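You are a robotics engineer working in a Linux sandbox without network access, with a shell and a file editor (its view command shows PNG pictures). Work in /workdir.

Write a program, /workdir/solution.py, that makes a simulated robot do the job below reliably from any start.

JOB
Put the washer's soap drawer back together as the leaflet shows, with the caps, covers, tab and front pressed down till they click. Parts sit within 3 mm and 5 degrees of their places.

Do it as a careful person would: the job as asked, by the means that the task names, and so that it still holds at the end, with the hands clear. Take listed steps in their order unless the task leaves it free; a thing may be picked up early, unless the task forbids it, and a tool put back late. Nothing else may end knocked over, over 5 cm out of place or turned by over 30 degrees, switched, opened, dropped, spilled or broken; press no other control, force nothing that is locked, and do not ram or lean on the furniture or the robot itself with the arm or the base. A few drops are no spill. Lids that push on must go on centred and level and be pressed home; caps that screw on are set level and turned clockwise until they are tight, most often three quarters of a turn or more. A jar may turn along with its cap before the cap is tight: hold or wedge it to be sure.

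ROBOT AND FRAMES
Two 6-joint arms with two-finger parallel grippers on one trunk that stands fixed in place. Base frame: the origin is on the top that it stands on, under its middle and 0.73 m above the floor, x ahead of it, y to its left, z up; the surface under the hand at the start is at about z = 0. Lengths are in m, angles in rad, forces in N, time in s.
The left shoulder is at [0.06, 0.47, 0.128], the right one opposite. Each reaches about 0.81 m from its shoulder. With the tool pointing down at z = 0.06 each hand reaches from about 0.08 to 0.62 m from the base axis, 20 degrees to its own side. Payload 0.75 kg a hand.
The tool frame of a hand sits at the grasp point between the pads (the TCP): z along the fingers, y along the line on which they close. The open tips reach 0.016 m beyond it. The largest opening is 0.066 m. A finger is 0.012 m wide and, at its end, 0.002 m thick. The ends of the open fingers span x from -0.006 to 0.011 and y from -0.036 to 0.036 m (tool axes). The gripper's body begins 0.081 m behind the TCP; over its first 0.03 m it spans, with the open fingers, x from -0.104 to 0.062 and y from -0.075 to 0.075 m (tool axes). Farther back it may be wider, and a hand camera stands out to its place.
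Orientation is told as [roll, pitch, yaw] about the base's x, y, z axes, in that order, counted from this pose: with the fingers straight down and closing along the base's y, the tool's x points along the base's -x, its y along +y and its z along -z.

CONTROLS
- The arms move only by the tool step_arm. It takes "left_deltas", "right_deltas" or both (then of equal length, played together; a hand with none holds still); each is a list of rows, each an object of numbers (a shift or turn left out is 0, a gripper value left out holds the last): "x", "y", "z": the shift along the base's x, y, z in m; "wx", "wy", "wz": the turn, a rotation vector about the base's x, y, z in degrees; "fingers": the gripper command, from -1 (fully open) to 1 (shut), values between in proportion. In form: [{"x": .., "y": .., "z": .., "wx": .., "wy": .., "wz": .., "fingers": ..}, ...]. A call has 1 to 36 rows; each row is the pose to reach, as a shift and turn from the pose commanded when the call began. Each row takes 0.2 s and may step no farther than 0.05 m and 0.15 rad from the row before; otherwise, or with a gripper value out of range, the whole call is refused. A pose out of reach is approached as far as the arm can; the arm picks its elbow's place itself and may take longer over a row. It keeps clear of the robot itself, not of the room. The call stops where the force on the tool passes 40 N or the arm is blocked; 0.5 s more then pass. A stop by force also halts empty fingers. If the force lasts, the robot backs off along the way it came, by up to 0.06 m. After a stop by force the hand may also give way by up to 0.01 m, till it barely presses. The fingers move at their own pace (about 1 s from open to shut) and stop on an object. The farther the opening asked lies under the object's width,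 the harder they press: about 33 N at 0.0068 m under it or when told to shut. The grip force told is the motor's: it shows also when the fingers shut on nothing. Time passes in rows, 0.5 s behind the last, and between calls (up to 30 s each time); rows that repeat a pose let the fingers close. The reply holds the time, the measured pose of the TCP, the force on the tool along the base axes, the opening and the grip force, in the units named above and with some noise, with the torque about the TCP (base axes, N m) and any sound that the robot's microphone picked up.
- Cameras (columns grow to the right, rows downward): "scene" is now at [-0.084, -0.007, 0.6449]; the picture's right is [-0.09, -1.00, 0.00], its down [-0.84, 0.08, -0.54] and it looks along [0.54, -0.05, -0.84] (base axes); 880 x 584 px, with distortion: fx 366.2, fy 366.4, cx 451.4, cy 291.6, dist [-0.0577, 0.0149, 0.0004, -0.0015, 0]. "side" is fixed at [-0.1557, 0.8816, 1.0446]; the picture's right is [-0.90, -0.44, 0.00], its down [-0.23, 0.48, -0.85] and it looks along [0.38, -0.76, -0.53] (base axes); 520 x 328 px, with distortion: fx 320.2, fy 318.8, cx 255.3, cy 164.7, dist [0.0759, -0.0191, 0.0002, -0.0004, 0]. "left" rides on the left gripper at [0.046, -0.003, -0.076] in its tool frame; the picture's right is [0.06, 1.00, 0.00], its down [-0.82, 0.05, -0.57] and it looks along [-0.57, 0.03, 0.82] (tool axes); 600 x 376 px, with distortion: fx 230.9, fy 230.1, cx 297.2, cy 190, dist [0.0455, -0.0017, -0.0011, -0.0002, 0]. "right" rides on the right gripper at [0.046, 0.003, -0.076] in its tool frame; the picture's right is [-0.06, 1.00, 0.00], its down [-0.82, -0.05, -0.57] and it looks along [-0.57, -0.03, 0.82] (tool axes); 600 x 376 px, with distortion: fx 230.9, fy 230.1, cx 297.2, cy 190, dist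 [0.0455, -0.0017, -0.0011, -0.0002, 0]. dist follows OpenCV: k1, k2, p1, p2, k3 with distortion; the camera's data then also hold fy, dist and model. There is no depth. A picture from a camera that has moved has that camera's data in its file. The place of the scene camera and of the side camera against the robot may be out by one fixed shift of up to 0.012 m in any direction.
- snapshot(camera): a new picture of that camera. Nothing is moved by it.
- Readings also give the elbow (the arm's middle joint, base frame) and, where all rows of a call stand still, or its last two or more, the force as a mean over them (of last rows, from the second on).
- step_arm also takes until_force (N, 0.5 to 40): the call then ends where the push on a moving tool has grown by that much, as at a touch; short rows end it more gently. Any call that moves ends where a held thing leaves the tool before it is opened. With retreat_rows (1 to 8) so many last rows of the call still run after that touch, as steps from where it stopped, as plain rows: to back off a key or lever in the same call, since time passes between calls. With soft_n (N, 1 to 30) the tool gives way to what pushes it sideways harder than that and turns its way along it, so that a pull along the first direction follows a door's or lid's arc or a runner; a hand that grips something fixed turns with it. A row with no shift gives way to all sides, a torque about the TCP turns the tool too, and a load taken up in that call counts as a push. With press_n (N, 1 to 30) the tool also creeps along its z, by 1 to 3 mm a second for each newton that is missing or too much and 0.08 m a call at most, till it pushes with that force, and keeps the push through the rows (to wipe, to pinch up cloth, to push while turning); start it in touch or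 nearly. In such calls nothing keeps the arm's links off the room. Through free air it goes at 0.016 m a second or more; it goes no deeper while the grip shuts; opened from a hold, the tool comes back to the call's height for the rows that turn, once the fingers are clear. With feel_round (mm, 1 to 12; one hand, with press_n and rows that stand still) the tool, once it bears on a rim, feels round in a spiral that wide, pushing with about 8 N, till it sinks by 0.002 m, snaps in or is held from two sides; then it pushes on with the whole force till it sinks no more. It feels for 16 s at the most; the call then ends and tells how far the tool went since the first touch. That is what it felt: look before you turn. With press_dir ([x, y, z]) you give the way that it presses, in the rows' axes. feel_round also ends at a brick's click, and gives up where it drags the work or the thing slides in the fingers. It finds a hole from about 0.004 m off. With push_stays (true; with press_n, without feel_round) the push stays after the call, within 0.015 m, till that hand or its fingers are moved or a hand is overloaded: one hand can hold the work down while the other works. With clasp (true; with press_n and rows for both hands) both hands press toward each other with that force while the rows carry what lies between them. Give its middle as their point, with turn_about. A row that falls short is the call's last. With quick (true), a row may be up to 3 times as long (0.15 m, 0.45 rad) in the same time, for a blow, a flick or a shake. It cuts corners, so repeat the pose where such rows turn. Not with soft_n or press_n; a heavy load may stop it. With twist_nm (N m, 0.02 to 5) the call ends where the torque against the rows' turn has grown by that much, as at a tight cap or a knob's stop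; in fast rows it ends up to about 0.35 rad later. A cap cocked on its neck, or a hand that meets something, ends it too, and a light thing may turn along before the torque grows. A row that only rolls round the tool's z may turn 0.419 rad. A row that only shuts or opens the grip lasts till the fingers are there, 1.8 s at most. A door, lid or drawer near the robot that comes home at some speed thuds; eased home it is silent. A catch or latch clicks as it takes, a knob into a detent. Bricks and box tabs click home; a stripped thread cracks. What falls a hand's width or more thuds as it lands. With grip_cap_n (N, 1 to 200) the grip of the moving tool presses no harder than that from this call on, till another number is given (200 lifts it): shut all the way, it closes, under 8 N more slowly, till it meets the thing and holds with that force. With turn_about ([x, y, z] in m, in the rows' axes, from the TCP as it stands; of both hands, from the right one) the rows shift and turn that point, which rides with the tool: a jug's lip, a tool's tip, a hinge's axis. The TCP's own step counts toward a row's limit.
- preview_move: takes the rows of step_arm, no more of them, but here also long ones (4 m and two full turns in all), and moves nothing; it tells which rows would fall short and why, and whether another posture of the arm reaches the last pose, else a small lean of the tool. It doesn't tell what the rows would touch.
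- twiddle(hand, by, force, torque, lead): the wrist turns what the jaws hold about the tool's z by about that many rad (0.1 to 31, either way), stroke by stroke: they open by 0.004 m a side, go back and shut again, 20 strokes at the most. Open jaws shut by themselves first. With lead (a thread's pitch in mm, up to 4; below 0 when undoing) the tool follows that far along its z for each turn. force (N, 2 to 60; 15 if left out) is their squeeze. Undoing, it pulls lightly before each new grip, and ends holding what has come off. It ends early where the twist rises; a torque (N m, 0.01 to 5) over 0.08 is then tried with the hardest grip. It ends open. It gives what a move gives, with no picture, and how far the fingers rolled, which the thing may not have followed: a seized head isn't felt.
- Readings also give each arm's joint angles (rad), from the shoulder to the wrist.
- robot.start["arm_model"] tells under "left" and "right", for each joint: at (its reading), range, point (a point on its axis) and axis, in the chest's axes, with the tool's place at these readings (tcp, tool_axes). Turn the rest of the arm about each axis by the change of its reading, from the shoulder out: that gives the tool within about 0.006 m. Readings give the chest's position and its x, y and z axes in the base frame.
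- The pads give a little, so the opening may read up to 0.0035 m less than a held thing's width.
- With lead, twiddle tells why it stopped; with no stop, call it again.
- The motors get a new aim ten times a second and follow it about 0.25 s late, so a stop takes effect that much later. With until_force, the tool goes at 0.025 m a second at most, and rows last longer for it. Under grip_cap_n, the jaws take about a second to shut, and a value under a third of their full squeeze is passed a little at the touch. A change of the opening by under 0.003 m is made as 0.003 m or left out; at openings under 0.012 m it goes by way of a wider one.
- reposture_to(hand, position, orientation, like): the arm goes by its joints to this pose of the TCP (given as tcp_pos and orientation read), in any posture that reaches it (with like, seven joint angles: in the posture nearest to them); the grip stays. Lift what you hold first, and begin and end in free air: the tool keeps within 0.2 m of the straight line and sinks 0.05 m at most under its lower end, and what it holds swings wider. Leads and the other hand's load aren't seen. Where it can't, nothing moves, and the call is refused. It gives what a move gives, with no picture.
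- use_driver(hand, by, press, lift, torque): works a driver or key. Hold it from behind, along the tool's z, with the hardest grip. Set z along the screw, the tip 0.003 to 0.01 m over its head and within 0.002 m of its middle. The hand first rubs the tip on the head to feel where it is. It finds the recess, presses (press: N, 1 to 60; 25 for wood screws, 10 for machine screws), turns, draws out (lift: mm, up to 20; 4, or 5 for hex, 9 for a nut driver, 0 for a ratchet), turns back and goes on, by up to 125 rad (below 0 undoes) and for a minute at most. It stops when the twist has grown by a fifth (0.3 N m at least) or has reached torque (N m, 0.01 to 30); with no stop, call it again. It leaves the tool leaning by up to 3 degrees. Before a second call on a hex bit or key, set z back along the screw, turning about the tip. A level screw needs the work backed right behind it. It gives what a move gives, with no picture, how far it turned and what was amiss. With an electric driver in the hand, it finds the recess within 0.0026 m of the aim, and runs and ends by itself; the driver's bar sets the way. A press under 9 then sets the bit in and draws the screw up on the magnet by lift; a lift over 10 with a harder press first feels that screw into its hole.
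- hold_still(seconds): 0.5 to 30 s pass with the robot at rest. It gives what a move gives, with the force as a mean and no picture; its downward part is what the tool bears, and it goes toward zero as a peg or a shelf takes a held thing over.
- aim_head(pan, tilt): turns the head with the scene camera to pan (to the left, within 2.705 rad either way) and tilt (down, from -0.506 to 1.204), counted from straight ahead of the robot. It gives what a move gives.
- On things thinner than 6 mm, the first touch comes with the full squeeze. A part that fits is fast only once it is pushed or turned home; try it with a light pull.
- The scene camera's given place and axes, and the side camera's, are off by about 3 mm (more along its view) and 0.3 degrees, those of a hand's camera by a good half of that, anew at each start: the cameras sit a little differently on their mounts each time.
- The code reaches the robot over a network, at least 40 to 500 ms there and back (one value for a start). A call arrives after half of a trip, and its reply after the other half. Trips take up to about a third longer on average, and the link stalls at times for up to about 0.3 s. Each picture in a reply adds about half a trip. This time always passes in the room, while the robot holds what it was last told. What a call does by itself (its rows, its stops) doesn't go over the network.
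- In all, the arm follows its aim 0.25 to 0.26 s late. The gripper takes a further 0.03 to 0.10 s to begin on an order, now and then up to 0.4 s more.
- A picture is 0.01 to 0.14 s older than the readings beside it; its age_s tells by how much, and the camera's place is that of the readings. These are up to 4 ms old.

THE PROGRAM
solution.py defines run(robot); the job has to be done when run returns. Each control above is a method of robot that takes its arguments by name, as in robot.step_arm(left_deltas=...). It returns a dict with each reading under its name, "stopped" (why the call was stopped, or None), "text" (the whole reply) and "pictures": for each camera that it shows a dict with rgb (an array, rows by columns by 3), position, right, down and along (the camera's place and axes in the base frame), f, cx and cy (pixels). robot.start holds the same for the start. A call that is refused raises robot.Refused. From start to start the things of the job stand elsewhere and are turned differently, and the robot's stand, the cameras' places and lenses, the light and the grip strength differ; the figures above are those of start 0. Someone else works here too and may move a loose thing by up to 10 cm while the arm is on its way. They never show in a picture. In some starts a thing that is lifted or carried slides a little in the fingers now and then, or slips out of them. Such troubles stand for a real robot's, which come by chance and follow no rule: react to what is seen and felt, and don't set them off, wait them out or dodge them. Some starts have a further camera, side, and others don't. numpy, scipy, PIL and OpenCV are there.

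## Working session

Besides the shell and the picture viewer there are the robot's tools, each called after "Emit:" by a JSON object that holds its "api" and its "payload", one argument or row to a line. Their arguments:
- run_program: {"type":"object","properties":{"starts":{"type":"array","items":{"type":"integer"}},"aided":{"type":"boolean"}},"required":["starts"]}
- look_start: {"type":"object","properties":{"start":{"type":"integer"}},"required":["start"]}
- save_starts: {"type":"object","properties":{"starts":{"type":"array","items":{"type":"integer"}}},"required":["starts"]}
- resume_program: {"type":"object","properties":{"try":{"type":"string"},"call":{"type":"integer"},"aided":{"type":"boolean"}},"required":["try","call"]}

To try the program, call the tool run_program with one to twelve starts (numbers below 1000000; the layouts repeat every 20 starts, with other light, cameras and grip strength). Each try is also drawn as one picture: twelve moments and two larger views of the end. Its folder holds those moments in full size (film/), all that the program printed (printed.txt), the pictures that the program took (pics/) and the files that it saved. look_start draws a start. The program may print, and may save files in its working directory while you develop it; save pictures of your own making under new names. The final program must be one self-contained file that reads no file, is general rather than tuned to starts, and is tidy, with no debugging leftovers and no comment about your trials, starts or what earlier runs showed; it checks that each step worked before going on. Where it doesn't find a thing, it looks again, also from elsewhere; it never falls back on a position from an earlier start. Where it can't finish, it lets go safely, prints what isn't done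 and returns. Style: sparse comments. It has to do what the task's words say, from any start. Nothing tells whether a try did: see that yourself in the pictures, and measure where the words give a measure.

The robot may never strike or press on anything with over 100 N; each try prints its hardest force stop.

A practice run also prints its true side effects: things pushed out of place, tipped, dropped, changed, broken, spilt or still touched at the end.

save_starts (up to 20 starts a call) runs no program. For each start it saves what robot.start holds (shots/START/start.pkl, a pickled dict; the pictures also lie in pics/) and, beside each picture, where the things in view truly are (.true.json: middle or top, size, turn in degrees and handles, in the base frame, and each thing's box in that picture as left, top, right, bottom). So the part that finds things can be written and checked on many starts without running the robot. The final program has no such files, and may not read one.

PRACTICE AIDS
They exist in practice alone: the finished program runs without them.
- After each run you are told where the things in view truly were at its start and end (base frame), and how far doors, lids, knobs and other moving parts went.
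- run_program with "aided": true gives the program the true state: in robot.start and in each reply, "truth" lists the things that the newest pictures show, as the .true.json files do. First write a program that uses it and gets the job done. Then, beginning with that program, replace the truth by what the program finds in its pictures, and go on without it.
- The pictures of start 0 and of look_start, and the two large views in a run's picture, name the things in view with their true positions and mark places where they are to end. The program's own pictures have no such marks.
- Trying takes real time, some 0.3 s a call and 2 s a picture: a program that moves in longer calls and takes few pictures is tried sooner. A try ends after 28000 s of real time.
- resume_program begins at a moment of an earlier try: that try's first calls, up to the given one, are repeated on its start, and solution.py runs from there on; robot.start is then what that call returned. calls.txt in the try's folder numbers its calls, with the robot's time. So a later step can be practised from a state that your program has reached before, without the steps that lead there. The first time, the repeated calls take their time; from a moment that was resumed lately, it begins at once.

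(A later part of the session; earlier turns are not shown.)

Emit:
{"api": "run_program", "payload": {
  "starts": [100,101,102,103,104,105,106,107,108,109],
  "aided": false
}}

```text
start 100: the program ran to its end; ended at 1066 s after 588 calls; force stops 0; side effects: none; picture: runs/023_start100/film.png
truly, at the start (base frame, m): soap drawer tub middle [0.375, -0.065, 0.029], turned -90.0 degrees; flow gate middle [0.393, -0.38, 0.044], turned -90.0 degrees; flow gate middle [0.346, -0.38, 0.044], turned -90.0 degrees; liquid soap cup middle [0.325, -0.265, 0.045], turned -90.0 degrees; long siphon cap middle [0.287, 0.251, 0.029], turned -88.0 degrees; bleach cover middle [0.429, 0.263, 0.021], turned -80.0 degrees; long siphon cap middle [0.289, 0.191, 0.029], turned -88.0 degrees; softener cover middle [0.403, 0.147, 0.021], turned -88.0 degrees; short siphon cap middle [0.291, 0.131, 0.026], turned -88.0 degrees; release tab middle [0.288, -0.38, 0.024], turned -90.0 degrees; drawer front panel middle [0.539, -0.375, 0.013], turned -91.0 degrees; small drying mat middle [0.367, 0.194, 0.004], turned -88.0 degrees; soap drawer leaflet middle [0.616, -0.023, 0.133], turned -93.0 degrees; ribbed drying mat middle [0.37, -0.325, 0.012], turned -90.0 degrees
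truly, at the end (base frame, m): soap drawer tub middle [0.379, -0.069, 0.029], turned -90.0 degrees; flow gate middle [0.438, -0.01, 0.04], turned -90.0 degrees; flow gate middle [0.46, -0.13, 0.04], turned -90.0 degrees; liquid soap cup middle [0.328, -0.009, 0.041], turned -90.0 degrees; long siphon cap middle [0.38, -0.13, 0.027], turned -158.0 degrees; bleach cover middle [0.327, -0.069, 0.064], turned -90.0 degrees; long siphon cap middle [0.35, -0.069, 0.027], turned -130.0 degrees; softener cover middle [0.342, -0.129, 0.064], turned -90.0 degrees; short siphon cap middle [0.316, -0.009, 0.028], turned -80.0 degrees; release tab middle [0.447, -0.07, 0.055], turned -90.0 degrees; drawer front panel middle [0.259, -0.069, 0.043], turned -90.0 degrees; ribbed drying mat middle [0.357, -0.328, 0.012], turned -92.0 degrees; small drying mat middle [0.367, 0.194, 0.004], turned -88.0 degrees
The soap drawer is together.

start 101: the program ran to its end; ended at 1015 s after 532 calls; force stops 0; side effects: none; picture: runs/023_start101/film.png
truly, at the start (base frame, m): soap drawer tub middle [0.375, -0.065, 0.029], turned -90.0 degrees; flow gate middle [0.395, -0.368, 0.044], turned -81.0 degrees; flow gate middle [0.348, -0.375, 0.044], turned -81.0 degrees; liquid soap cup middle [0.31, -0.265, 0.045], turned -81.0 degrees; long siphon cap middle [0.292, 0.245, 0.029], turned -90.0 degrees; bleach cover middle [0.405, 0.233, 0.021], turned -90.0 degrees; long siphon cap middle [0.292, 0.185, 0.029], turned -90.0 degrees; softener cover middle [0.405, 0.137, 0.021], turned -90.0 degrees; short siphon cap middle [0.292, 0.125, 0.026], turned -90.0 degrees; release tab middle [0.291, -0.384, 0.024], turned -81.0 degrees; drawer front panel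 middle [0.447, -0.305, 0.049], turned -81.0 degrees; small drying mat middle [0.37, 0.185, 0.004], turned -90.0 degrees; ribbed drying mat middle [0.364, -0.317, 0.012], turned -81.0 degrees; soap drawer leaflet middle [0.618, -0.099, 0.133], turned -93.0 degrees
truly, at the end (base frame, m): soap drawer tub middle [0.379, -0.069, 0.029], turned -91.0 degrees; flow gate middle [0.46, -0.131, 0.04], turned 90.0 degrees; flow gate middle [0.438, -0.009, 0.04], turned -91.0 degrees; liquid soap cup middle [0.327, -0.009, 0.041], turned -91.0 degrees; long siphon cap middle [0.35, -0.069, 0.027], turned -161.0 degrees; bleach cover middle [0.327, -0.069, 0.064], turned -90.0 degrees; long siphon cap middle [0.379, -0.13, 0.027], turned -142.0 degrees; softener cover middle [0.341, -0.129, 0.064], turned -91.0 degrees; short siphon cap middle [0.315, -0.009, 0.028], turned -93.0 degrees; release tab middle [0.447, -0.07, 0.055], turned -90.0 degrees; drawer front panel middle [0.259, -0.068, 0.043], turned -90.0 degrees; ribbed drying mat middle [0.349, -0.319, 0.012], turned -85.0 degrees; small drying mat middle [0.37, 0.185, 0.004], turned -90.0 degrees
The soap drawer is together.

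start 102: the program ran to its end; ended at 1297 s after 535 calls; force stops 0; side effects: none; picture: runs/023_start102/film.png
truly, at the start (base frame, m): soap drawer tub middle [0.375, -0.065, 0.029], turned -90.0 degrees; flow gate middle [0.393, -0.38, 0.044], turned -90.0 degrees; flow gate middle [0.346, -0.38, 0.044], turned -90.0 degrees; liquid soap cup middle [0.325, -0.265, 0.045], turned -90.0 degrees; long siphon cap middle [0.292, 0.245, 0.029], turned -90.0 degrees; bleach cover middle [0.405, 0.233, 0.021], turned -90.0 degrees; long siphon cap middle [0.292, 0.185, 0.029], turned -90.0 degrees; softener cover middle [0.405, 0.137, 0.021], turned -90.0 degrees; short siphon cap middle [0.292, 0.125, 0.026], turned -90.0 degrees; release tab middle [0.288, -0.38, 0.024], turned -90.0 degrees; drawer front panel middle [0.454, -0.325, 0.049], turned -90.0 degrees; small drying mat middle [0.37, 0.185, 0.004], turned -90.0 degrees; ribbed drying mat middle [0.37, -0.325, 0.012], turned -90.0 degrees; soap drawer leaflet middle [0.619, -0.005, 0.133], turned -94.0 degrees
truly, at the end (base frame, m): soap drawer tub middle [0.375, -0.068, 0.029], turned -90.0 degrees; flow gate middle [0.402, -0.303, 0.036], turned -173.0 degrees; flow gate middle [0.455, -0.129, 0.04], turned -90.0 degrees; liquid soap cup middle [0.316, -0.264, 0.045], turned -92.0 degrees; long siphon cap middle [0.346, -0.068, 0.027], turned -117.0 degrees; bleach cover middle [0.323, -0.068, 0.064], turned -90.0 degrees; long siphon cap middle [0.375, -0.129, 0.027], turned -154.0 degrees; softener cover middle [0.337, -0.129, 0.064], turned -90.0 degrees; short siphon cap middle [0.292, 0.125, 0.026], turned -90.0 degrees; release tab middle [0.276, -0.377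, 0.024], turned -92.0 degrees; drawer front panel middle [0.444, -0.326, 0.049], turned -92.0 degrees; ribbed drying mat middle [0.359, -0.325, 0.012], turned -92.0 degrees; small drying mat middle [0.37, 0.185, 0.004], turned -90.0 degrees
Stopped: the right hand was stopped on its way.
Not fitted: left gate, liquid cup, release tab, short cap, front panel.

start 103: the program ran to its end; ended at 1111 s after 642 calls; force stops 0; side effects: none; picture: runs/023_start103/film.png
truly, at the start (base frame, m): soap drawer tub middle [0.375, -0.065, 0.029], turned -90.0 degrees; flow gate middle [0.394, -0.38, 0.044], turned -91.0 degrees; flow gate middle [0.347, -0.379, 0.044], turned -91.0 degrees; liquid soap cup middle [0.327, -0.264, 0.045], turned -91.0 degrees; long siphon cap middle [0.287, 0.238, 0.029], turned -88.0 degrees; bleach cover middle [0.4, 0.231, 0.021], turned -88.0 degrees; long siphon cap middle [0.289, 0.178, 0.029], turned -88.0 degrees; softener cover middle [0.404, 0.135, 0.021], turned -88.0 degrees; short siphon cap middle [0.292, 0.118, 0.026], turned -88.0 degrees; release tab middle [0.289, -0.379, 0.024], turned -91.0 degrees; drawer front panel middle [0.456, -0.325, 0.049], turned -91.0 degrees; small drying mat middle [0.367, 0.181, 0.004], turned -88.0 degrees; ribbed drying mat middle [0.371, -0.325, 0.012], turned -91.0 degrees; soap drawer leaflet middle [0.629, -0.081, 0.133], turned -93.0 degrees
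truly, at the end (base frame, m): soap drawer tub middle [0.375, -0.071, 0.029], turned -90.0 degrees; flow gate middle [0.433, -0.01, 0.04], turned -90.0 degrees; flow gate middle [0.457, -0.131, 0.04], turned -90.0 degrees; liquid soap cup middle [0.323, -0.011, 0.041], turned -90.0 degrees; long siphon cap middle [0.376, -0.131, 0.027], turned 177.0 degrees; bleach cover middle [0.323, -0.071, 0.064], turned -90.0 degrees; long siphon cap middle [0.346, -0.071, 0.027], turned -180.0 degrees; softener cover middle [0.338, -0.131, 0.064], turned -90.0 degrees; short siphon cap middle [0.311, -0.011, 0.028], turned -145.0 degrees; release tab middle [0.443, -0.07, 0.055], turned -90.0 degrees; drawer front panel middle [0.255, -0.071, 0.043], turned -90.0 degrees; ribbed drying mat middle [0.356, -0.329, 0.012], turned -92.0 degrees; small drying mat middle [0.367, 0.181, 0.004], turned -88.0 degrees
The soap drawer is together.

start 104: the program ran to its end; ended at 1023 s after 561 calls; force stops 0; side effects: none; picture: runs/023_start104/film.png
truly, at the start (base frame, m): soap drawer tub middle [0.375, -0.065, 0.029], turned -90.0 degrees; flow gate middle [0.393, -0.38, 0.044], turned -90.0 degrees; flow gate middle [0.346, -0.38, 0.044], turned -90.0 degrees; liquid soap cup middle [0.325, -0.265, 0.045], turned -90.0 degrees; long siphon cap middle [0.301, 0.234, 0.018], turned -16.0 degrees; bleach cover middle [0.405, 0.233, 0.021], turned -90.0 degrees; long siphon cap middle [0.292, 0.185, 0.029], turned -90.0 degrees; softener cover middle [0.405, 0.137, 0.021], turned -90.0 degrees; short siphon cap middle [0.292, 0.125, 0.026], turned -90.0 degrees; release tab middle [0.288, -0.38, 0.024], turned -90.0 degrees; drawer front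 panel middle [0.454, -0.325, 0.049], turned -90.0 degrees; small drying mat middle [0.37, 0.185, 0.004], turned -90.0 degrees; ribbed drying mat middle [0.37, -0.325, 0.012], turned -90.0 degrees; soap drawer leaflet middle [0.627, -0.089, 0.133], turned -87.0 degrees
truly, at the end (base frame, m): soap drawer tub middle [0.378, -0.068, 0.029], turned -91.0 degrees; flow gate middle [0.436, -0.008, 0.04], turned -91.0 degrees; flow gate middle [0.458, -0.13, 0.04], turned -91.0 degrees; liquid soap cup middle [0.325, -0.008, 0.041], turned -91.0 degrees; long siphon cap middle [0.378, -0.128, 0.027], turned 80.0 degrees; bleach cover middle [0.326, -0.068, 0.064], turned -90.0 degrees; long siphon cap middle [0.349, -0.068, 0.027], turned -130.0 degrees; softener cover middle [0.34, -0.128, 0.064], turned -91.0 degrees; short siphon cap middle [0.313, -0.008, 0.028], turned -97.0 degrees; release tab middle [0.446, -0.069, 0.055], turned -91.0 degrees; drawer front panel middle [0.258, -0.067, 0.043], turned -91.0 degrees; ribbed drying mat middle [0.348, -0.327, 0.012], turned -92.0 degrees; small drying mat middle [0.37, 0.185, 0.004], turned -90.0 degrees
The soap drawer is together.

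start 105: the program ran to its end; ended at 1120 s after 549 calls; force stops 0; side effects: none; picture: runs/023_start105/film.png
truly, at the start (base frame, m): soap drawer tub middle [0.325, -0.065, 0.029], turned -90.0 degrees; flow gate middle [0.345, -0.369, 0.044], turned -83.0 degrees; flow gate middle [0.298, -0.374, 0.044], turned -83.0 degrees; liquid soap cup middle [0.263, -0.263, 0.045], turned -83.0 degrees; long siphon cap middle [0.242, 0.246, 0.029], turned -92.0 degrees; bleach cover middle [0.354, 0.231, 0.021], turned -92.0 degrees; long siphon cap middle [0.24, 0.186, 0.029], turned -92.0 degrees; softener cover middle [0.352, 0.135, 0.021], turned -92.0 degrees; short siphon cap middle [0.238, 0.126, 0.026], turned -92.0 degrees; release tab middle [0.24, -0.381, 0.024], turned -83.0 degrees; drawer front panel middle [0.426, -0.328, 0.049], turned -84.0 degrees; small drying mat middle [0.318, 0.184, 0.004], turned -92.0 degrees; ribbed drying mat middle [0.315, -0.317, 0.012], turned -83.0 degrees; soap drawer leaflet middle [0.571, -0.095, 0.133], turned -87.0 degrees
truly, at the end (base frame, m): soap drawer tub middle [0.326, -0.076, 0.029], turned -90.0 degrees; flow gate middle [0.407, -0.136, 0.04], turned -90.0 degrees; flow gate middle [0.385, -0.015, 0.04], turned -90.0 degrees; liquid soap cup middle [0.274, -0.016, 0.041], turned -90.0 degrees; long siphon cap middle [0.327, -0.136, 0.027], turned -148.0 degrees; bleach cover middle [0.274, -0.076, 0.064], turned -90.0 degrees; long siphon cap middle [0.297, -0.076, 0.027], turned -128.0 degrees; softener cover middle [0.289, -0.136, 0.064], turned -90.0 degrees; short siphon cap middle [0.262, -0.016, 0.028], turned -100.0 degrees; release tab middle [0.394, -0.076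, 0.055], turned -89.0 degrees; drawer front panel middle [0.206, -0.076, 0.043], turned -90.0 degrees; ribbed drying mat middle [0.295, -0.324, 0.012], turned -85.0 degrees; small drying mat middle [0.318, 0.184, 0.004], turned -91.0 degrees; rod board middle [0.325, 0.35, -0.154], turned -90.0 degrees
The soap drawer is together.

start 106: the program ran to its end; ended at 1075 s after 560 calls; force stops 0; side effects: none; picture: runs/023_start106/film.png
truly, at the start (base frame, m): soap drawer tub middle [0.375, -0.065, 0.029], turned -90.0 degrees; flow gate middle [0.398, -0.375, 0.044], turned -86.0 degrees; flow gate middle [0.351, -0.378, 0.044], turned -86.0 degrees; liquid soap cup middle [0.323, -0.265, 0.045], turned -86.0 degrees; long siphon cap middle [0.29, 0.241, 0.029], turned -92.0 degrees; bleach cover middle [0.402, 0.226, 0.021], turned -92.0 degrees; long siphon cap middle [0.288, 0.181, 0.029], turned -92.0 degrees; softener cover middle [0.4, 0.13, 0.021], turned -92.0 degrees; short siphon cap middle [0.286, 0.121, 0.026], turned -92.0 degrees; release tab middle [0.293, -0.382, 0.024], turned -86.0 degrees; drawer front panel middle [0.456, -0.316, 0.049], turned -86.0 degrees; small drying mat middle [0.366, 0.179, 0.004], turned -92.0 degrees; ribbed drying mat middle [0.371, -0.322, 0.012], turned -86.0 degrees; soap drawer leaflet middle [0.636, -0.083, 0.133], turned -91.0 degrees
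truly, at the end (base frame, m): soap drawer tub middle [0.378, -0.065, 0.029], turned -91.0 degrees; flow gate middle [0.458, -0.127, 0.04], turned -91.0 degrees; flow gate middle [0.437, -0.005, 0.04], turned -91.0 degrees; liquid soap cup middle [0.326, -0.005, 0.041], turned -91.0 degrees; long siphon cap middle [0.348, -0.065, 0.027], turned -136.0 degrees; bleach cover middle [0.325, -0.065, 0.064], turned -91.0 degrees; long siphon cap middle [0.378, -0.126, 0.027], turned -146.0 degrees; softener cover middle [0.34, -0.125, 0.064], turned -91.0 degrees; short siphon cap middle [0.314, -0.005, 0.028], turned -82.0 degrees; release tab middle [0.445, -0.066, 0.055], turned -91.0 degrees; drawer front panel middle [0.257, -0.064, 0.043], turned -91.0 degrees; ribbed drying mat middle [0.353, -0.327, 0.012], turned -88.0 degrees; small drying mat middle [0.366, 0.179, 0.004], turned -92.0 degrees
The soap drawer is together.

start 107: the program ran to its end; ended at 1011 s after 524 calls; force stops 0; side effects: none; picture: runs/023_start107/film.png
truly, at the start (base frame, m): soap drawer tub middle [0.375, -0.065, 0.029], turned -90.0 degrees; flow gate middle [0.393, -0.38, 0.044], turned -90.0 degrees; flow gate middle [0.346, -0.38, 0.044], turned -90.0 degrees; liquid soap cup middle [0.325, -0.265, 0.045], turned -90.0 degrees; long siphon cap middle [0.292, 0.245, 0.029], turned -90.0 degrees; bleach cover middle [0.405, 0.233, 0.021], turned -90.0 degrees; long siphon cap middle [0.292, 0.185, 0.029], turned -90.0 degrees; softener cover middle [0.405, 0.137, 0.021], turned -90.0 degrees; short siphon cap middle [0.292, 0.125, 0.026], turned -90.0 degrees; release tab middle [0.288, -0.38, 0.024], turned -90.0 degrees; drawer front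 panel middle [0.454, -0.325, 0.049], turned -90.0 degrees; small drying mat middle [0.37, 0.185, 0.004], turned -90.0 degrees; ribbed drying mat middle [0.37, -0.325, 0.012], turned -90.0 degrees; soap drawer leaflet middle [0.618, -0.081, 0.133], turned -91.0 degrees
truly, at the end (base frame, m): soap drawer tub middle [0.378, -0.068, 0.029], turned -90.0 degrees; flow gate middle [0.436, -0.007, 0.04], turned -89.0 degrees; flow gate middle [0.46, -0.127, 0.04], turned -89.0 degrees; liquid soap cup middle [0.326, -0.008, 0.041], turned -89.0 degrees; long siphon cap middle [0.38, -0.128, 0.027], turned -160.0 degrees; bleach cover middle [0.326, -0.068, 0.064], turned -89.0 degrees; long siphon cap middle [0.349, -0.068, 0.027], turned -128.0 degrees; softener cover middle [0.342, -0.129, 0.064], turned -90.0 degrees; short siphon cap middle [0.314, -0.009, 0.028], turned -86.0 degrees; release tab middle [0.446, -0.067, 0.055], turned -89.0 degrees; drawer front panel middle [0.258, -0.069, 0.043], turned -90.0 degrees; ribbed drying mat middle [0.35, -0.33, 0.012], turned -91.0 degrees; small drying mat middle [0.37, 0.185, 0.004], turned -90.0 degrees
The soap drawer is together.

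start 108: the program ran to its end; ended at 1099 s after 558 calls; force stops 0; side effects: none; picture: runs/023_start108/film.png
truly, at the start (base frame, m): soap drawer tub middle [0.375, -0.065, 0.029], turned -90.0 degrees; flow gate middle [0.393, -0.38, 0.044], turned -90.0 degrees; flow gate middle [0.346, -0.38, 0.044], turned -90.0 degrees; liquid soap cup middle [0.325, -0.265, 0.045], turned -90.0 degrees; long siphon cap middle [0.292, 0.245, 0.029], turned -90.0 degrees; bleach cover middle [0.405, 0.233, 0.021], turned -90.0 degrees; long siphon cap middle [0.292, 0.185, 0.029], turned -90.0 degrees; softener cover middle [0.405, 0.137, 0.021], turned -90.0 degrees; short siphon cap middle [0.292, 0.125, 0.026], turned -90.0 degrees; release tab middle [0.288, -0.38, 0.024], turned -90.0 degrees; drawer front panel middle [0.519, -0.277, 0.036], turned 105.0 degrees; small drying mat middle [0.37, 0.185, 0.004], turned -90.0 degrees; ribbed drying mat middle [0.37, -0.325, 0.012], turned -90.0 degrees; soap drawer leaflet middle [0.636, -0.065, 0.133], turned -90.0 degrees
truly, at the end (base frame, m): soap drawer tub middle [0.377, -0.068, 0.029], turned -90.0 degrees; flow gate middle [0.436, -0.008, 0.04], turned -90.0 degrees; flow gate middle [0.458, -0.129, 0.04], turned -90.0 degrees; liquid soap cup middle [0.324, -0.008, 0.041], turned -90.0 degrees; long siphon cap middle [0.348, -0.068, 0.027], turned -142.0 degrees; bleach cover middle [0.325, -0.068, 0.064], turned -90.0 degrees; long siphon cap middle [0.377, -0.129, 0.027], turned -146.0 degrees; softener cover middle [0.339, -0.128, 0.064], turned -90.0 degrees; short siphon cap middle [0.312, -0.008, 0.028], turned -85.0 degrees; release tab middle [0.445, -0.069,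 0.055], turned -90.0 degrees; drawer front panel middle [0.257, -0.067, 0.043], turned -90.0 degrees; ribbed drying mat middle [0.357, -0.329, 0.012], turned -91.0 degrees; small drying mat middle [0.37, 0.185, 0.004], turned -90.0 degrees
The soap drawer is together.

start 109: the program ran to its end; ended at 899 s after 502 calls; force stops 0; side effects: none; picture: runs/023_start109/film.png
truly, at the start (base frame, m): soap drawer tub middle [0.375, -0.065, 0.029], turned -90.0 degrees; flow gate middle [0.393, -0.38, 0.044], turned -90.0 degrees; flow gate middle [0.346, -0.38, 0.044], turned -90.0 degrees; liquid soap cup middle [0.325, -0.265, 0.045], turned -90.0 degrees; long siphon cap middle [0.286, 0.239, 0.029], turned -90.0 degrees; bleach cover middle [0.399, 0.226, 0.021], turned -90.0 degrees; long siphon cap middle [0.286, 0.179, 0.029], turned -90.0 degrees; softener cover middle [0.399, 0.13, 0.021], turned -90.0 degrees; short siphon cap middle [0.285, 0.119, 0.026], turned -90.0 degrees; release tab middle [0.288, -0.38, 0.024], turned -90.0 degrees; drawer front panel middle [0.454, -0.325, 0.049], turned -90.0 degrees; small drying mat middle [0.364, 0.178, 0.004], turned -90.0 degrees; soap drawer leaflet middle [0.617, -0.008, 0.133], turned -91.0 degrees; ribbed drying mat middle [0.37, -0.325, 0.012], turned -90.0 degrees
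truly, at the end (base frame, m): soap drawer tub middle [0.377, -0.067, 0.029], turned -90.0 degrees; flow gate middle [0.458, -0.127, 0.04], turned 90.0 degrees; flow gate middle [0.436, -0.006, 0.04], turned -90.0 degrees; liquid soap cup middle [0.325, -0.007, 0.041], turned -90.0 degrees; long siphon cap middle [0.348, -0.067, 0.027], turned -151.0 degrees; bleach cover middle [0.325, -0.066, 0.064], turned -90.0 degrees; long siphon cap middle [0.378, -0.127, 0.027], turned -143.0 degrees; softener cover middle [0.34, -0.127, 0.064], turned -90.0 degrees; short siphon cap middle [0.313, -0.007, 0.028], turned -87.0 degrees; release tab middle [0.445, -0.067, 0.055], turned -90.0 degrees; drawer front panel middle [0.257, -0.066, 0.043], turned -90.0 degrees; ribbed drying mat middle [0.355, -0.329, 0.012], turned -91.0 degrees; small drying mat middle [0.364, 0.178, 0.004], turned -90.0 degrees
The soap drawer is together.
```

View /workdir/runs/023_start102/film.png

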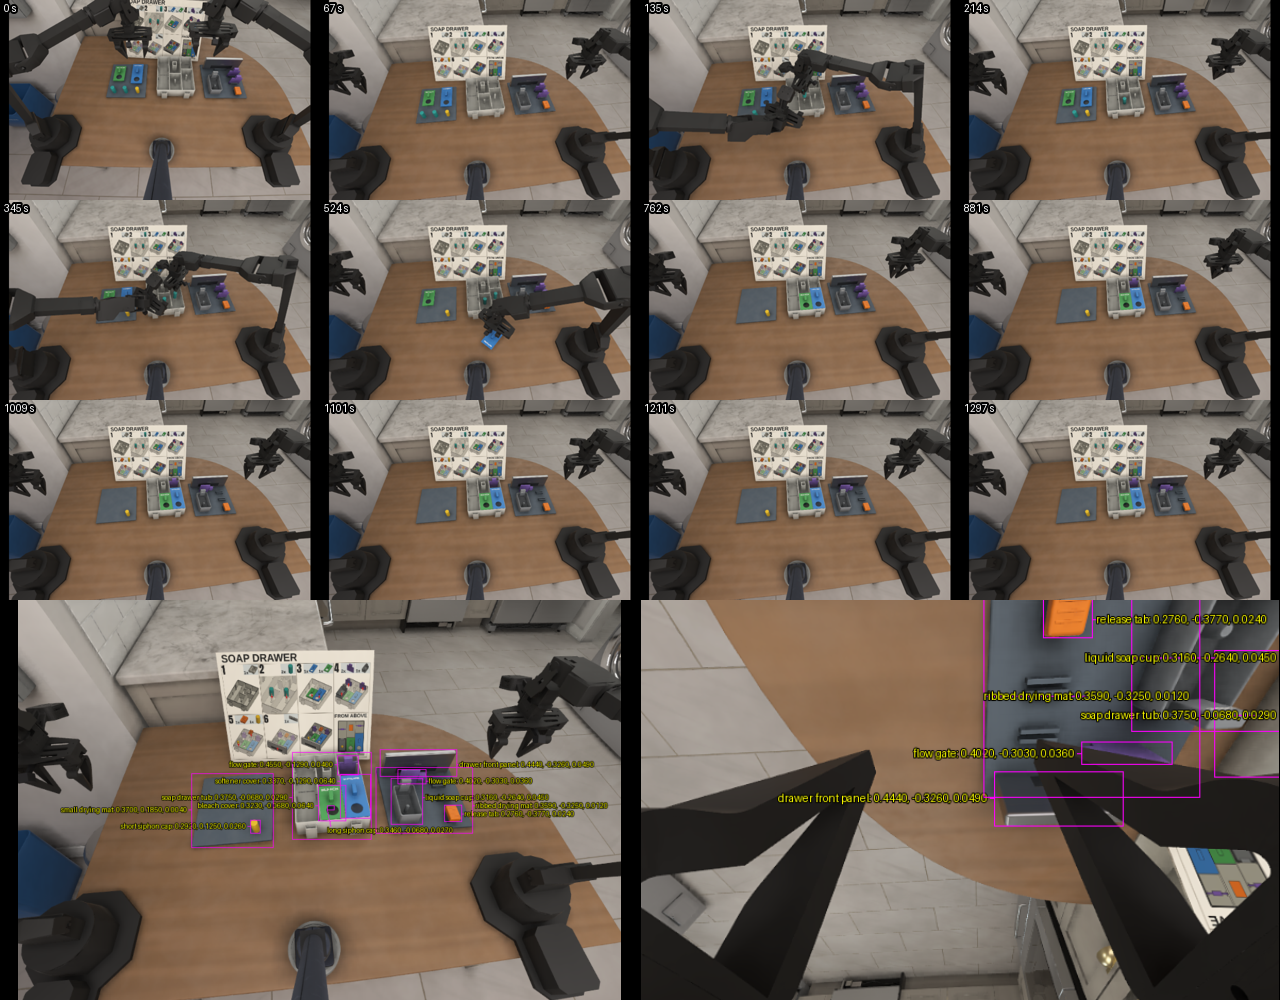

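```bash
cd /workdir && cp solution.py dev/final_v8.py; ls runs/023_start102; wc -l runs/023_start102/calls.txt; head -c 1500 runs/023_start102/calls.txt; ls runs/023_start102/pics | tail -30
```

```text
calls.txt
film
film.png
pics
printed.txt
solution.py
535 runs/023_start102/calls.txt
1 3.6 s step_arm
2 6.8 s step_arm
3 8.3 s aim_head
4 8.6 s snapshot
5 29.2 s step_arm
6 29.5 s snapshot
7 33.1 s step_arm
8 33.5 s snapshot
9 39.2 s step_arm
10 39.6 s snapshot
11 45.8 s step_arm
12 49.5 s step_arm
13 49.9 s snapshot
14 53.6 s step_arm
15 54.0 s snapshot
16 60.3 s step_arm
17 60.6 s snapshot
18 66.8 s step_arm
19 67.1 s snapshot
20 71.2 s step_arm
21 71.6 s snapshot
22 75.2 s step_arm
23 75.6 s snapshot
24 77.3 s step_arm
25 77.7 s snapshot
26 79.5 s step_arm
27 82.1 s step_arm
28 84.5 s step_arm
29 84.9 s snapshot
30 86.9 s step_arm
31 88.8 s step_arm
32 91.1 s step_arm
33 91.5 s snapshot
34 95.5 s step_arm
35 95.9 s snapshot
36 97.8 s step_arm
37 99.3 s step_arm
38 100.7 s step_arm
39 102.0 s step_arm
40 103.5 s step_arm
41 105.3 s step_arm
42 110.7 s step_arm
43 115.9 s step_arm
44 116.2 s snapshot
45 118.1 s step_arm
46 118.4 s snapshot
47 120.3 s step_arm
48 122.8 s step_arm
49 124.7 s step_arm
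50 126.9 s step_arm
51 127.4 s snapshot
52 130.8 s step_arm
53 135.4 s step_arm
54 135.8 s snapshot
55 136.4 s snapshot
56 139.2 s step_arm
57 141.7 s step_arm
58 144.1 s step_arm
59 146.6 s step_arm
60 149.1 s step_arm
61 149.4 s snapshot
62 150.1 s snapshot
63 152.9 s step_arm
64 155.3 s step_arm
65 157.8 s step_arm
66 160.3 s step_arm
67 162.9 s step_arm
68 165.4 s step_arm
69 167.9 s step_arm
70 169.3 s step_arm
71 171.0 s step_arm
72 172.7 s step_arm
73 174.3 s step_arm
74 175.8 s step_arm
75 177.3 s step_arm
76 178.5 s step_arm
77 180.8 s step_arm
78 182.7 s527_right.json
527_right.png
532_scene.json
532_scene.png
534_right.json
534_right.png
539_scene.json
539_scene.png
541_right.json
541_right.png
546_scene.json
546_scene.png
548_right.json
548_right.png
553_scene.json
553_scene.png
555_right.json
555_right.png
560_scene.json
560_scene.png
562_right.json
562_right.png
567_scene.json
567_scene.png
569_right.json
569_right.png
574_scene.json
574_scene.png
576_right.json
576_right.png
```

```bash
cd /workdir && awk '$2>790' runs/023_start102/calls.txt | awk '{printf "%s %s %s | ", $1,$2,substr($4,1,4)} END{print ""}'; ls runs/023_start102/pics | grep png | awk -F_ '$1>430' | tr '\n' ' '; cat runs/023_start102/pics/576_right.json | head -c 900; cat dev/debug.py
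```

```text
362 792.3 step | 363 792.6 snap | 364 793.3 snap | 365 796.1 step | 366 798.6 step | 367 799.0 snap | 368 799.6 snap | 369 802.4 step | 370 804.9 step | 371 807.3 step | 372 809.8 step | 373 812.3 step | 374 814.8 step | 375 817.2 step | 376 818.8 step | 377 820.4 step | 378 822.1 step | 379 823.7 step | 380 825.4 step | 381 827.0 step | 382 828.5 step | 383 830.0 step | 384 831.4 step | 385 832.7 step | 386 834.6 step | 387 836.5 step | 388 836.8 snap | 389 837.5 snap | 390 842.8 step | 391 847.7 step | 392 848.1 snap | 393 851.0 step | 394 851.4 snap | 395 858.5 step | 396 858.9 snap | 397 861.0 step | 398 863.5 step | 399 866.0 step | 400 868.5 step | 401 868.8 snap | 402 870.9 step | 403 872.7 step | 404 875.1 step | 405 881.0 step | 406 881.3 snap | 407 888.1 step | 408 888.4 snap | 409 901.3 step | 410 901.7 snap | 411 903.6 step | 412 906.1 step | 413 908.5 step | 414 909.1 snap | 415 911.1 step | 416 913.6 step | 417 915.5 step | 418 917.7 step | 419 918.1 snap | 420 922.0 step | 421 927.5 step | 422 927.8 snap | 423 935.0 step | 424 935.4 snap | 425 950.3 step | 426 950.7 snap | 427 952.7 step | 428 954.0 step | 429 956.1 step | 430 961.1 step | 431 961.5 snap | 432 967.9 step | 433 968.2 snap | 434 976.7 step | 435 978.0 step | 436 980.0 step | 437 984.8 step | 438 985.1 snap | 439 991.7 step | 440 992.0 snap | 441 1000.5 step | 442 1001.8 step | 443 1003.9 step | 444 1008.9 step | 445 1009.2 snap | 446 1016.1 step | 447 1016.5 snap | 448 1025.4 step | 449 1026.6 step | 450 1028.7 step | 451 1033.8 step | 452 1034.1 snap | 453 1041.1 step | 454 1041.4 snap | 455 1049.8 step | 456 1051.1 step | 457 1053.2 step | 458 1058.2 step | 459 1058.6 snap | 460 1062.3 step | 461 1062.6 snap | 462 1071.4 step | 463 1072.7 step | 464 1074.8 step | 465 1079.9 step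 | 466 1080.2 snap | 467 1083.8 step | 468 1084.1 snap | 469 1092.8 step | 470 1094.0 step | 471 1096.1 step | 472 1101.1 step | 473 1101.5 snap | 474 1105.0 step | 475 1105.4 snap | 476 1113.9 step | 477 1115.2 step | 478 1117.3 step | 479 1122.4 step | 480 1122.8 snap | 481 1129.6 step | 482 1130.0 snap | 483 1138.5 step | 484 1139.8 step | 485 1141.9 step | 486 1146.9 step | 487 1147.2 snap | 488 1150.8 step | 489 1151.1 snap | 490 1159.8 step | 491 1161.0 step | 492 1163.0 step | 493 1168.1 step | 494 1168.4 snap | 495 1172.0 step | 496 1172.3 snap | 497 1181.0 step | 498 1182.3 step | 499 1184.4 step | 500 1189.4 step | 501 1189.7 snap | 502 1193.3 step | 503 1193.7 snap | 504 1202.4 step | 505 1203.7 step | 506 1205.8 step | 507 1210.8 step | 508 1211.2 snap | 509 1214.8 step | 510 1215.2 snap | 511 1224.4 step | 512 1225.7 step | 513 1227.7 step | 514 1232.8 step | 515 1233.1 snap | 516 1236.7 step | 517 1237.1 snap | 518 1245.7 step | 519 1247.0 step | 520 1249.0 step | 521 1254.1 step | 522 1254.4 snap | 523 1258.0 step | 524 1258.3 snap | 525 1266.9 step | 526 1268.1 step | 527 1270.2 step | 528 1275.2 step | 529 1275.6 snap | 530 1279.2 step | 531 1279.5 snap | 532 1288.3 step | 533 1289.7 step | 534 1291.8 step | 535 1296.8 step | 
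432_left.png 433_right.png 437_scene.png 439_right.png 441_right.png 446_right.png 451_scene.png 453_right.png 455_right.png 459_right.png 464_right.png 467_scene.png 469_right.png 471_right.png 476_scene.png 478_right.png 483_scene.png 485_right.png 490_scene.png 492_right.png 497_scene.png 499_right.png 504_scene.png 506_right.png 511_scene.png 513_right.png 518_scene.png 520_right.png 525_scene.png 527_right.png 532_scene.png 534_right.png 539_scene.png 541_right.png 546_scene.png 548_right.png 553_scene.png 555_right.png 560_scene.png 562_right.png 567_scene.png 569_right.png 574_scene.png 576_right.png {"position": [0.3561, -0.3037, 0.1917], "right": [0.0628, 0.9976, -0.0296], "down": [0.8172, -0.0343, 0.5754], "along": [0.5729, -0.0603, -0.8174], "f": 230.9, "cx": 297.2, "cy": 190.0, "fy": 230.1, "dist": [0.0455, -0.0017, -0.0011, -0.0002, 0], "model": "radial", "age_s": 0.041}
# ======================================================== development only
import pickle, time, traceback, sys
np.set_printoptions(precision=1, suppress=True, linewidth=220)
LOG = dict(calls=[], views=[])
CFG = {}
class Recorder:
    def __init__(s, robot): s.robot, s.start, s.Refused, s.truth, s.t = robot, robot.start, robot.Refused, {}, 0; s.note(robot.start)
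    def note(s, r):
        s.t = r.get('t', s.t)
        if r.get('truth') and r.get('pictures'): s.truth = r['truth']
    def __getattr__(s, name):
        def call(**kw):
            r = getattr(s.robot, name)(**kw); s.note(r)
            LOG['calls'].append((name, kw, {k: ({c: {a: b for a, b in p.items() if a != 'rgb'} for c, p in v.items()} if k == 'pictures' else v) for k, v in r.items()}))
            extra = [l for l in r['text'].split('\n') if name != 'snapshot' and not l.startswith(('left_', 'right_', 'chest', 'head', 't:', 'stops so', 'truth')) and 'joints allow' not in l]
            if extra: say('  ROBOT', extra)
            return r
        return call
DBG = []
def say(*a):
    DBG.append(' '.join(map(str, (f'[{len(LOG["calls"])} {REC.t:.0f}s]', *a))))
    if CFG.get('replay'): print(DBG[-1])
    else: open('debug.txt', 'a').write(DBG[-1] + '\n')
KEY = {'tub': 'tub', 'leaflet': 'leaflet', 'liquid': 'cup', 'release': 'tab', 'front': 'panel', 'short': 'short', 'right': 'gate', 'left': 'gate'}
def truth_err(w, thing):
    tub = [t for t in REC.truth if 'tub' in t['name']]
    c = [t for t in REC.truth if KEY.get(thing.name.split()[0], 'long' if 'cap' in thing.name else thing.name) in t['name']]
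    if not c: return ''
    e = min((thing.middle() - t['centre'] for t in c), key=norm)
    return f'err {e * 1000}'
def rel(thing):
    if thing.host is None or thing.host.T is None or thing.T is None: return ''
    D = inv(thing.goal()) @ thing.place(); D = min(thing.spun(D), key=lambda T: norm(turn_of(T)))
    return f'seat {D[:3,3]*1000} {turn_of(D)/DEG}' if norm(D[:2, 3]) < 0.02 else f'at {thing.middle()*1000} up {thing.place()[2,2]:.2f} yaw {yaw_of(thing.place())/DEG:.0f}'
def wrap(cls, name, after=None, before=None):
    f = getattr(cls, name)
    def g(*a, **k):
        if before: before(*a, **k)
        r = f(*a, **k)
        if after: after(r, *a, **k)
        return r
    setattr(cls, name, g)
_fit = fit; FITS = []
def fit(*a, **k):
    r = _fit(*a, **k); FITS.append(r); return r
def after_track(r, w, eye, thing):
    view = eye.view
    a, b = FITS[0], FITS[-1]
    sd = np.sqrt(np.diag(w.P)[thing.span])
    say(' ', 'track', eye.name, thing.name, 'ok' if r else 'FAIL', f'{a.count}/{a.share:.2f}/{a.support:.0f} {b.count}/{b.share:.2f}/{b.support:.0f}', 'JUMP' if b.support > 1.1 * a.support + (1 if thing.shape.hue else 4) and b.share > GOOD else '', rel(thing) if thing.host else thing.middle() * 1000, truth_err(w, thing))
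    LOG['views'].append(dict(call=SNAP[0], cam=eye.name, T=view.T.copy(), thing=thing.name, ok=r, places={t.name: t.place() for t in w.things if t.T is not None}, hands=[(a.name, a.tool(), a.width) for a in w.arms], balance=eye.balance))
SNAP = [0]
def after_snap(r, w, eye): SNAP[0] = len(LOG['calls'])
wrap(World, 'track', after_track, lambda *a: FITS.clear()); wrap(World, 'snap', after_snap)
wrap(World, 'find', lambda r, w, eye, thing, within=None: say('  find', 'ok' if r else 'FAILED', eye.name, thing.name, *[f'{f.count}/{f.share:.2f}/{f.score:.0f}/{f.T[2,2]:.1f}' for f in sorted(RATES, key=lambda f: -f.score)[:4]], f'cpu {time.process_time():.0f}'), lambda *a: RATES.clear())
RATES = []; wrap(World, 'rate', lambda r, *a: RATES.append(r))
def after_plan(m, p, thing):
    a, b = m.start @ inv(m.hold), m.goal @ inv(m.hold)
    say('PLAN', thing.name, m.arm.name, 'seat' if m.seats else 'table' if m.steady else 'rescue', 'held' if thing.holder else '', f'cost {lean(b)/DEG:.0f} pick yaw {m.arm.heading(a)[0]/DEG:.0f} lean {lean(a)/DEG:.0f}; goal yaw {m.arm.heading(b)[0]/DEG:.0f} lean {lean(b)/DEG:.0f} cpu {time.process_time():.0f}')
wrap(Planner, 'plan', after_plan)
def state(arm): return f'F {arm.force} w {arm.width*1000:.1f} ' + (rel(arm.held) if arm.held else f'tcp {arm.tool()[:3,3]*1000}')
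def after_follow(r, arm, poses, width=None):
    T = arm.tool(); e = T[:3, 3] - poses[-1][:3, 3]
    say('    move', arm.name, len(poses), 'miss', e * 1000, f'{norm(turn_of(inv(T) @ poses[-1]))/DEG:.1f}deg', state(arm))
wrap(Arm, 'follow', after_follow)
N0 = [0]
def mark(*a, **k): N0[0] = len(LOG['calls'])
wrap(Arm, 'settle', lambda r, arm, T, tol, point=PAD, way=None: say('    settle', arm.name, len(LOG['calls']) - N0[0], 'miss', (apply(arm.tool(), point) - apply(T, point)) * 1000, f'{norm(turn_of(inv(arm.tool()) @ T))/DEG:.1f}deg', state(arm)), mark)
wrap(Arm, 'slide', lambda r, arm, d, step=0: say('    slide', arm.name, d * 1000, state(arm)))
wrap(Arm, 'set_fingers', lambda r, arm, w: say('    fingers', arm.name, f'{w*1000:.0f} -> {arm.width*1000:.1f}'))
for n in ('pick', 'set_down', 'insert', 'press', 'inspect', 'confirm', 'make_room'):
    if hasattr(Job, n): wrap(Job, n, before=lambda j, thing, *a, n=n, **k: say(n.upper(), thing.name))
wrap(Job, 'overview', before=lambda j: say('OVERVIEW'))
wrap(World, 'accept', lambda r, w, t: say('HOME', t.name))
wrap(World, 'check_top', lambda r, w, v, t: say('NOTE top', t.top_known, f'{t.place()[2,2]:.1f}'))
wrap(Arm, 'press', lambda r, arm, most: say('    press', arm.name, len(LOG['calls']) - N0[0], [np.array(c[2][arm.name + '_contact_force']) for c in LOG['calls'][-3:-1] if c[0] == 'step_arm'], state(arm)), mark)
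wrap(Trouble, '__init__', lambda r, s, *a: 'could not be brought' in a[0] or say('TROUBLE', *a))
def main(job): job.run()
def only(job, names):
    job.survey()
    for thing in job.world.parts:
        if any(n in thing.name for n in names):
            try: job.work_on(thing, lambda: thing.home)
            except job.mishaps:
                say('GAVE UP', thing.name); print('GAVE UP', thing.name); job.finish()
    job.finish()
def run(robot):
    global REC, JOB
    REC = Recorder(robot); LOG['start'] = robot.start
    try:
        JOB = Job(REC); main(JOB)
    except Exception: say(traceback.format_exc()); print(traceback.format_exc()[-300:])
    finally:
        say('END cpu', time.process_time())
        if not CFG.get('replay'): pickle.dump(LOG, open('log.pkl', 'wb'))
```

```bash
cd /workdir && python3 - <<'E'
import cv2, numpy as np
P='runs/023_start102/pics/'
names=['437_scene','439_right','441_right','446_right','451_scene','453_right','455_right','459_right','464_right','467_scene','469_right','471_right','476_scene','478_right','576_right']
ims=[]
for n in names:
    im=cv2.imread(P+n+'.png')
    if 'scene' in n: im=im[130:360,400:767]
    im=cv2.resize(im,(480,300)); cv2.putText(im,n,(5,20),0,0.7,(0,255,255),2); ims.append(im)
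while len(ims)%3: ims.append(ims[0]*0)
cv2.imwrite('v/s102.png',np.vstack([np.hstack(ims[i:i+3]) for i in range(0,len(ims),3)]))
E
```

```text
(no output)
```

View /workdir/v/s102.png

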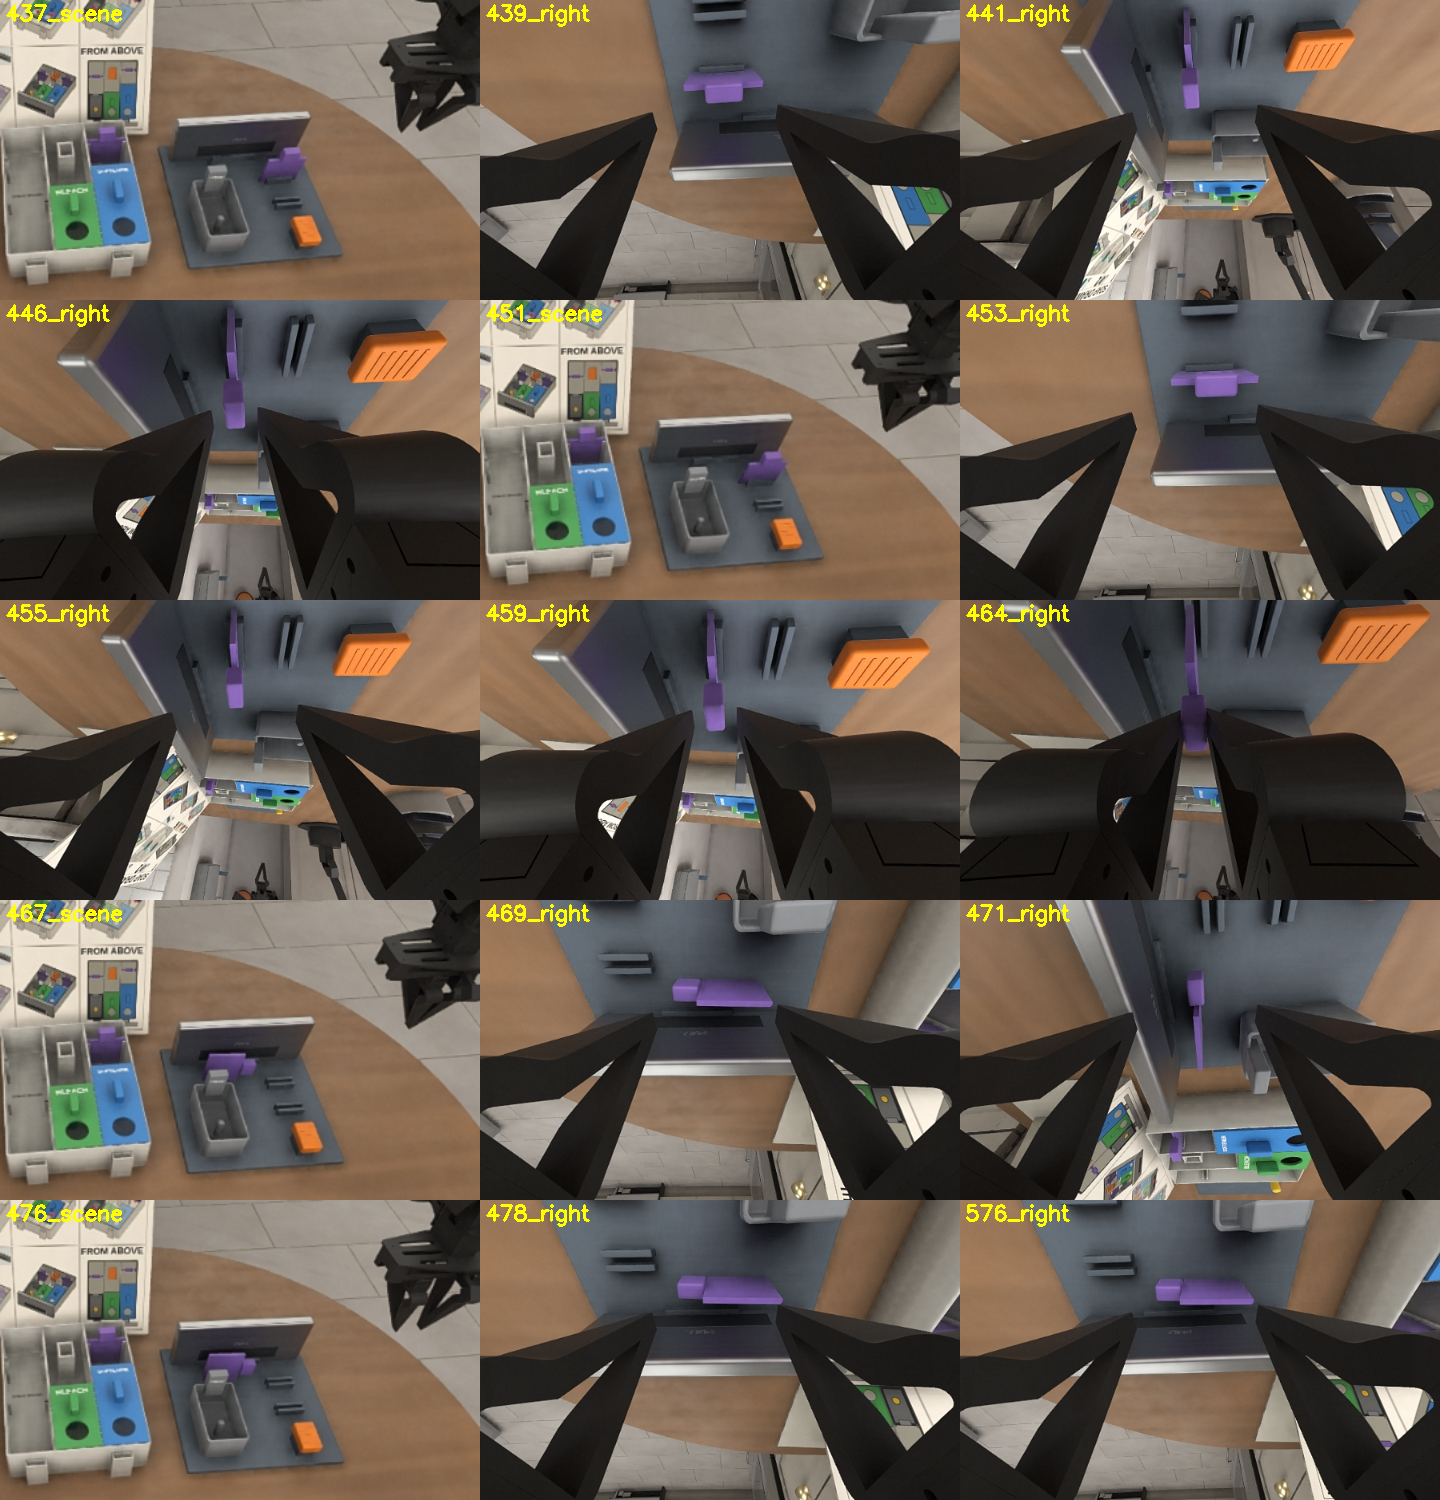

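Emit:
{"api": "save_starts", "payload": {
  "starts": [102]
}}

```text
shots/102: start.pkl, pics/000_scene.true.json, pics/000_right.true.json, pics/000_left.true.json, pics/000_side.true.json
```

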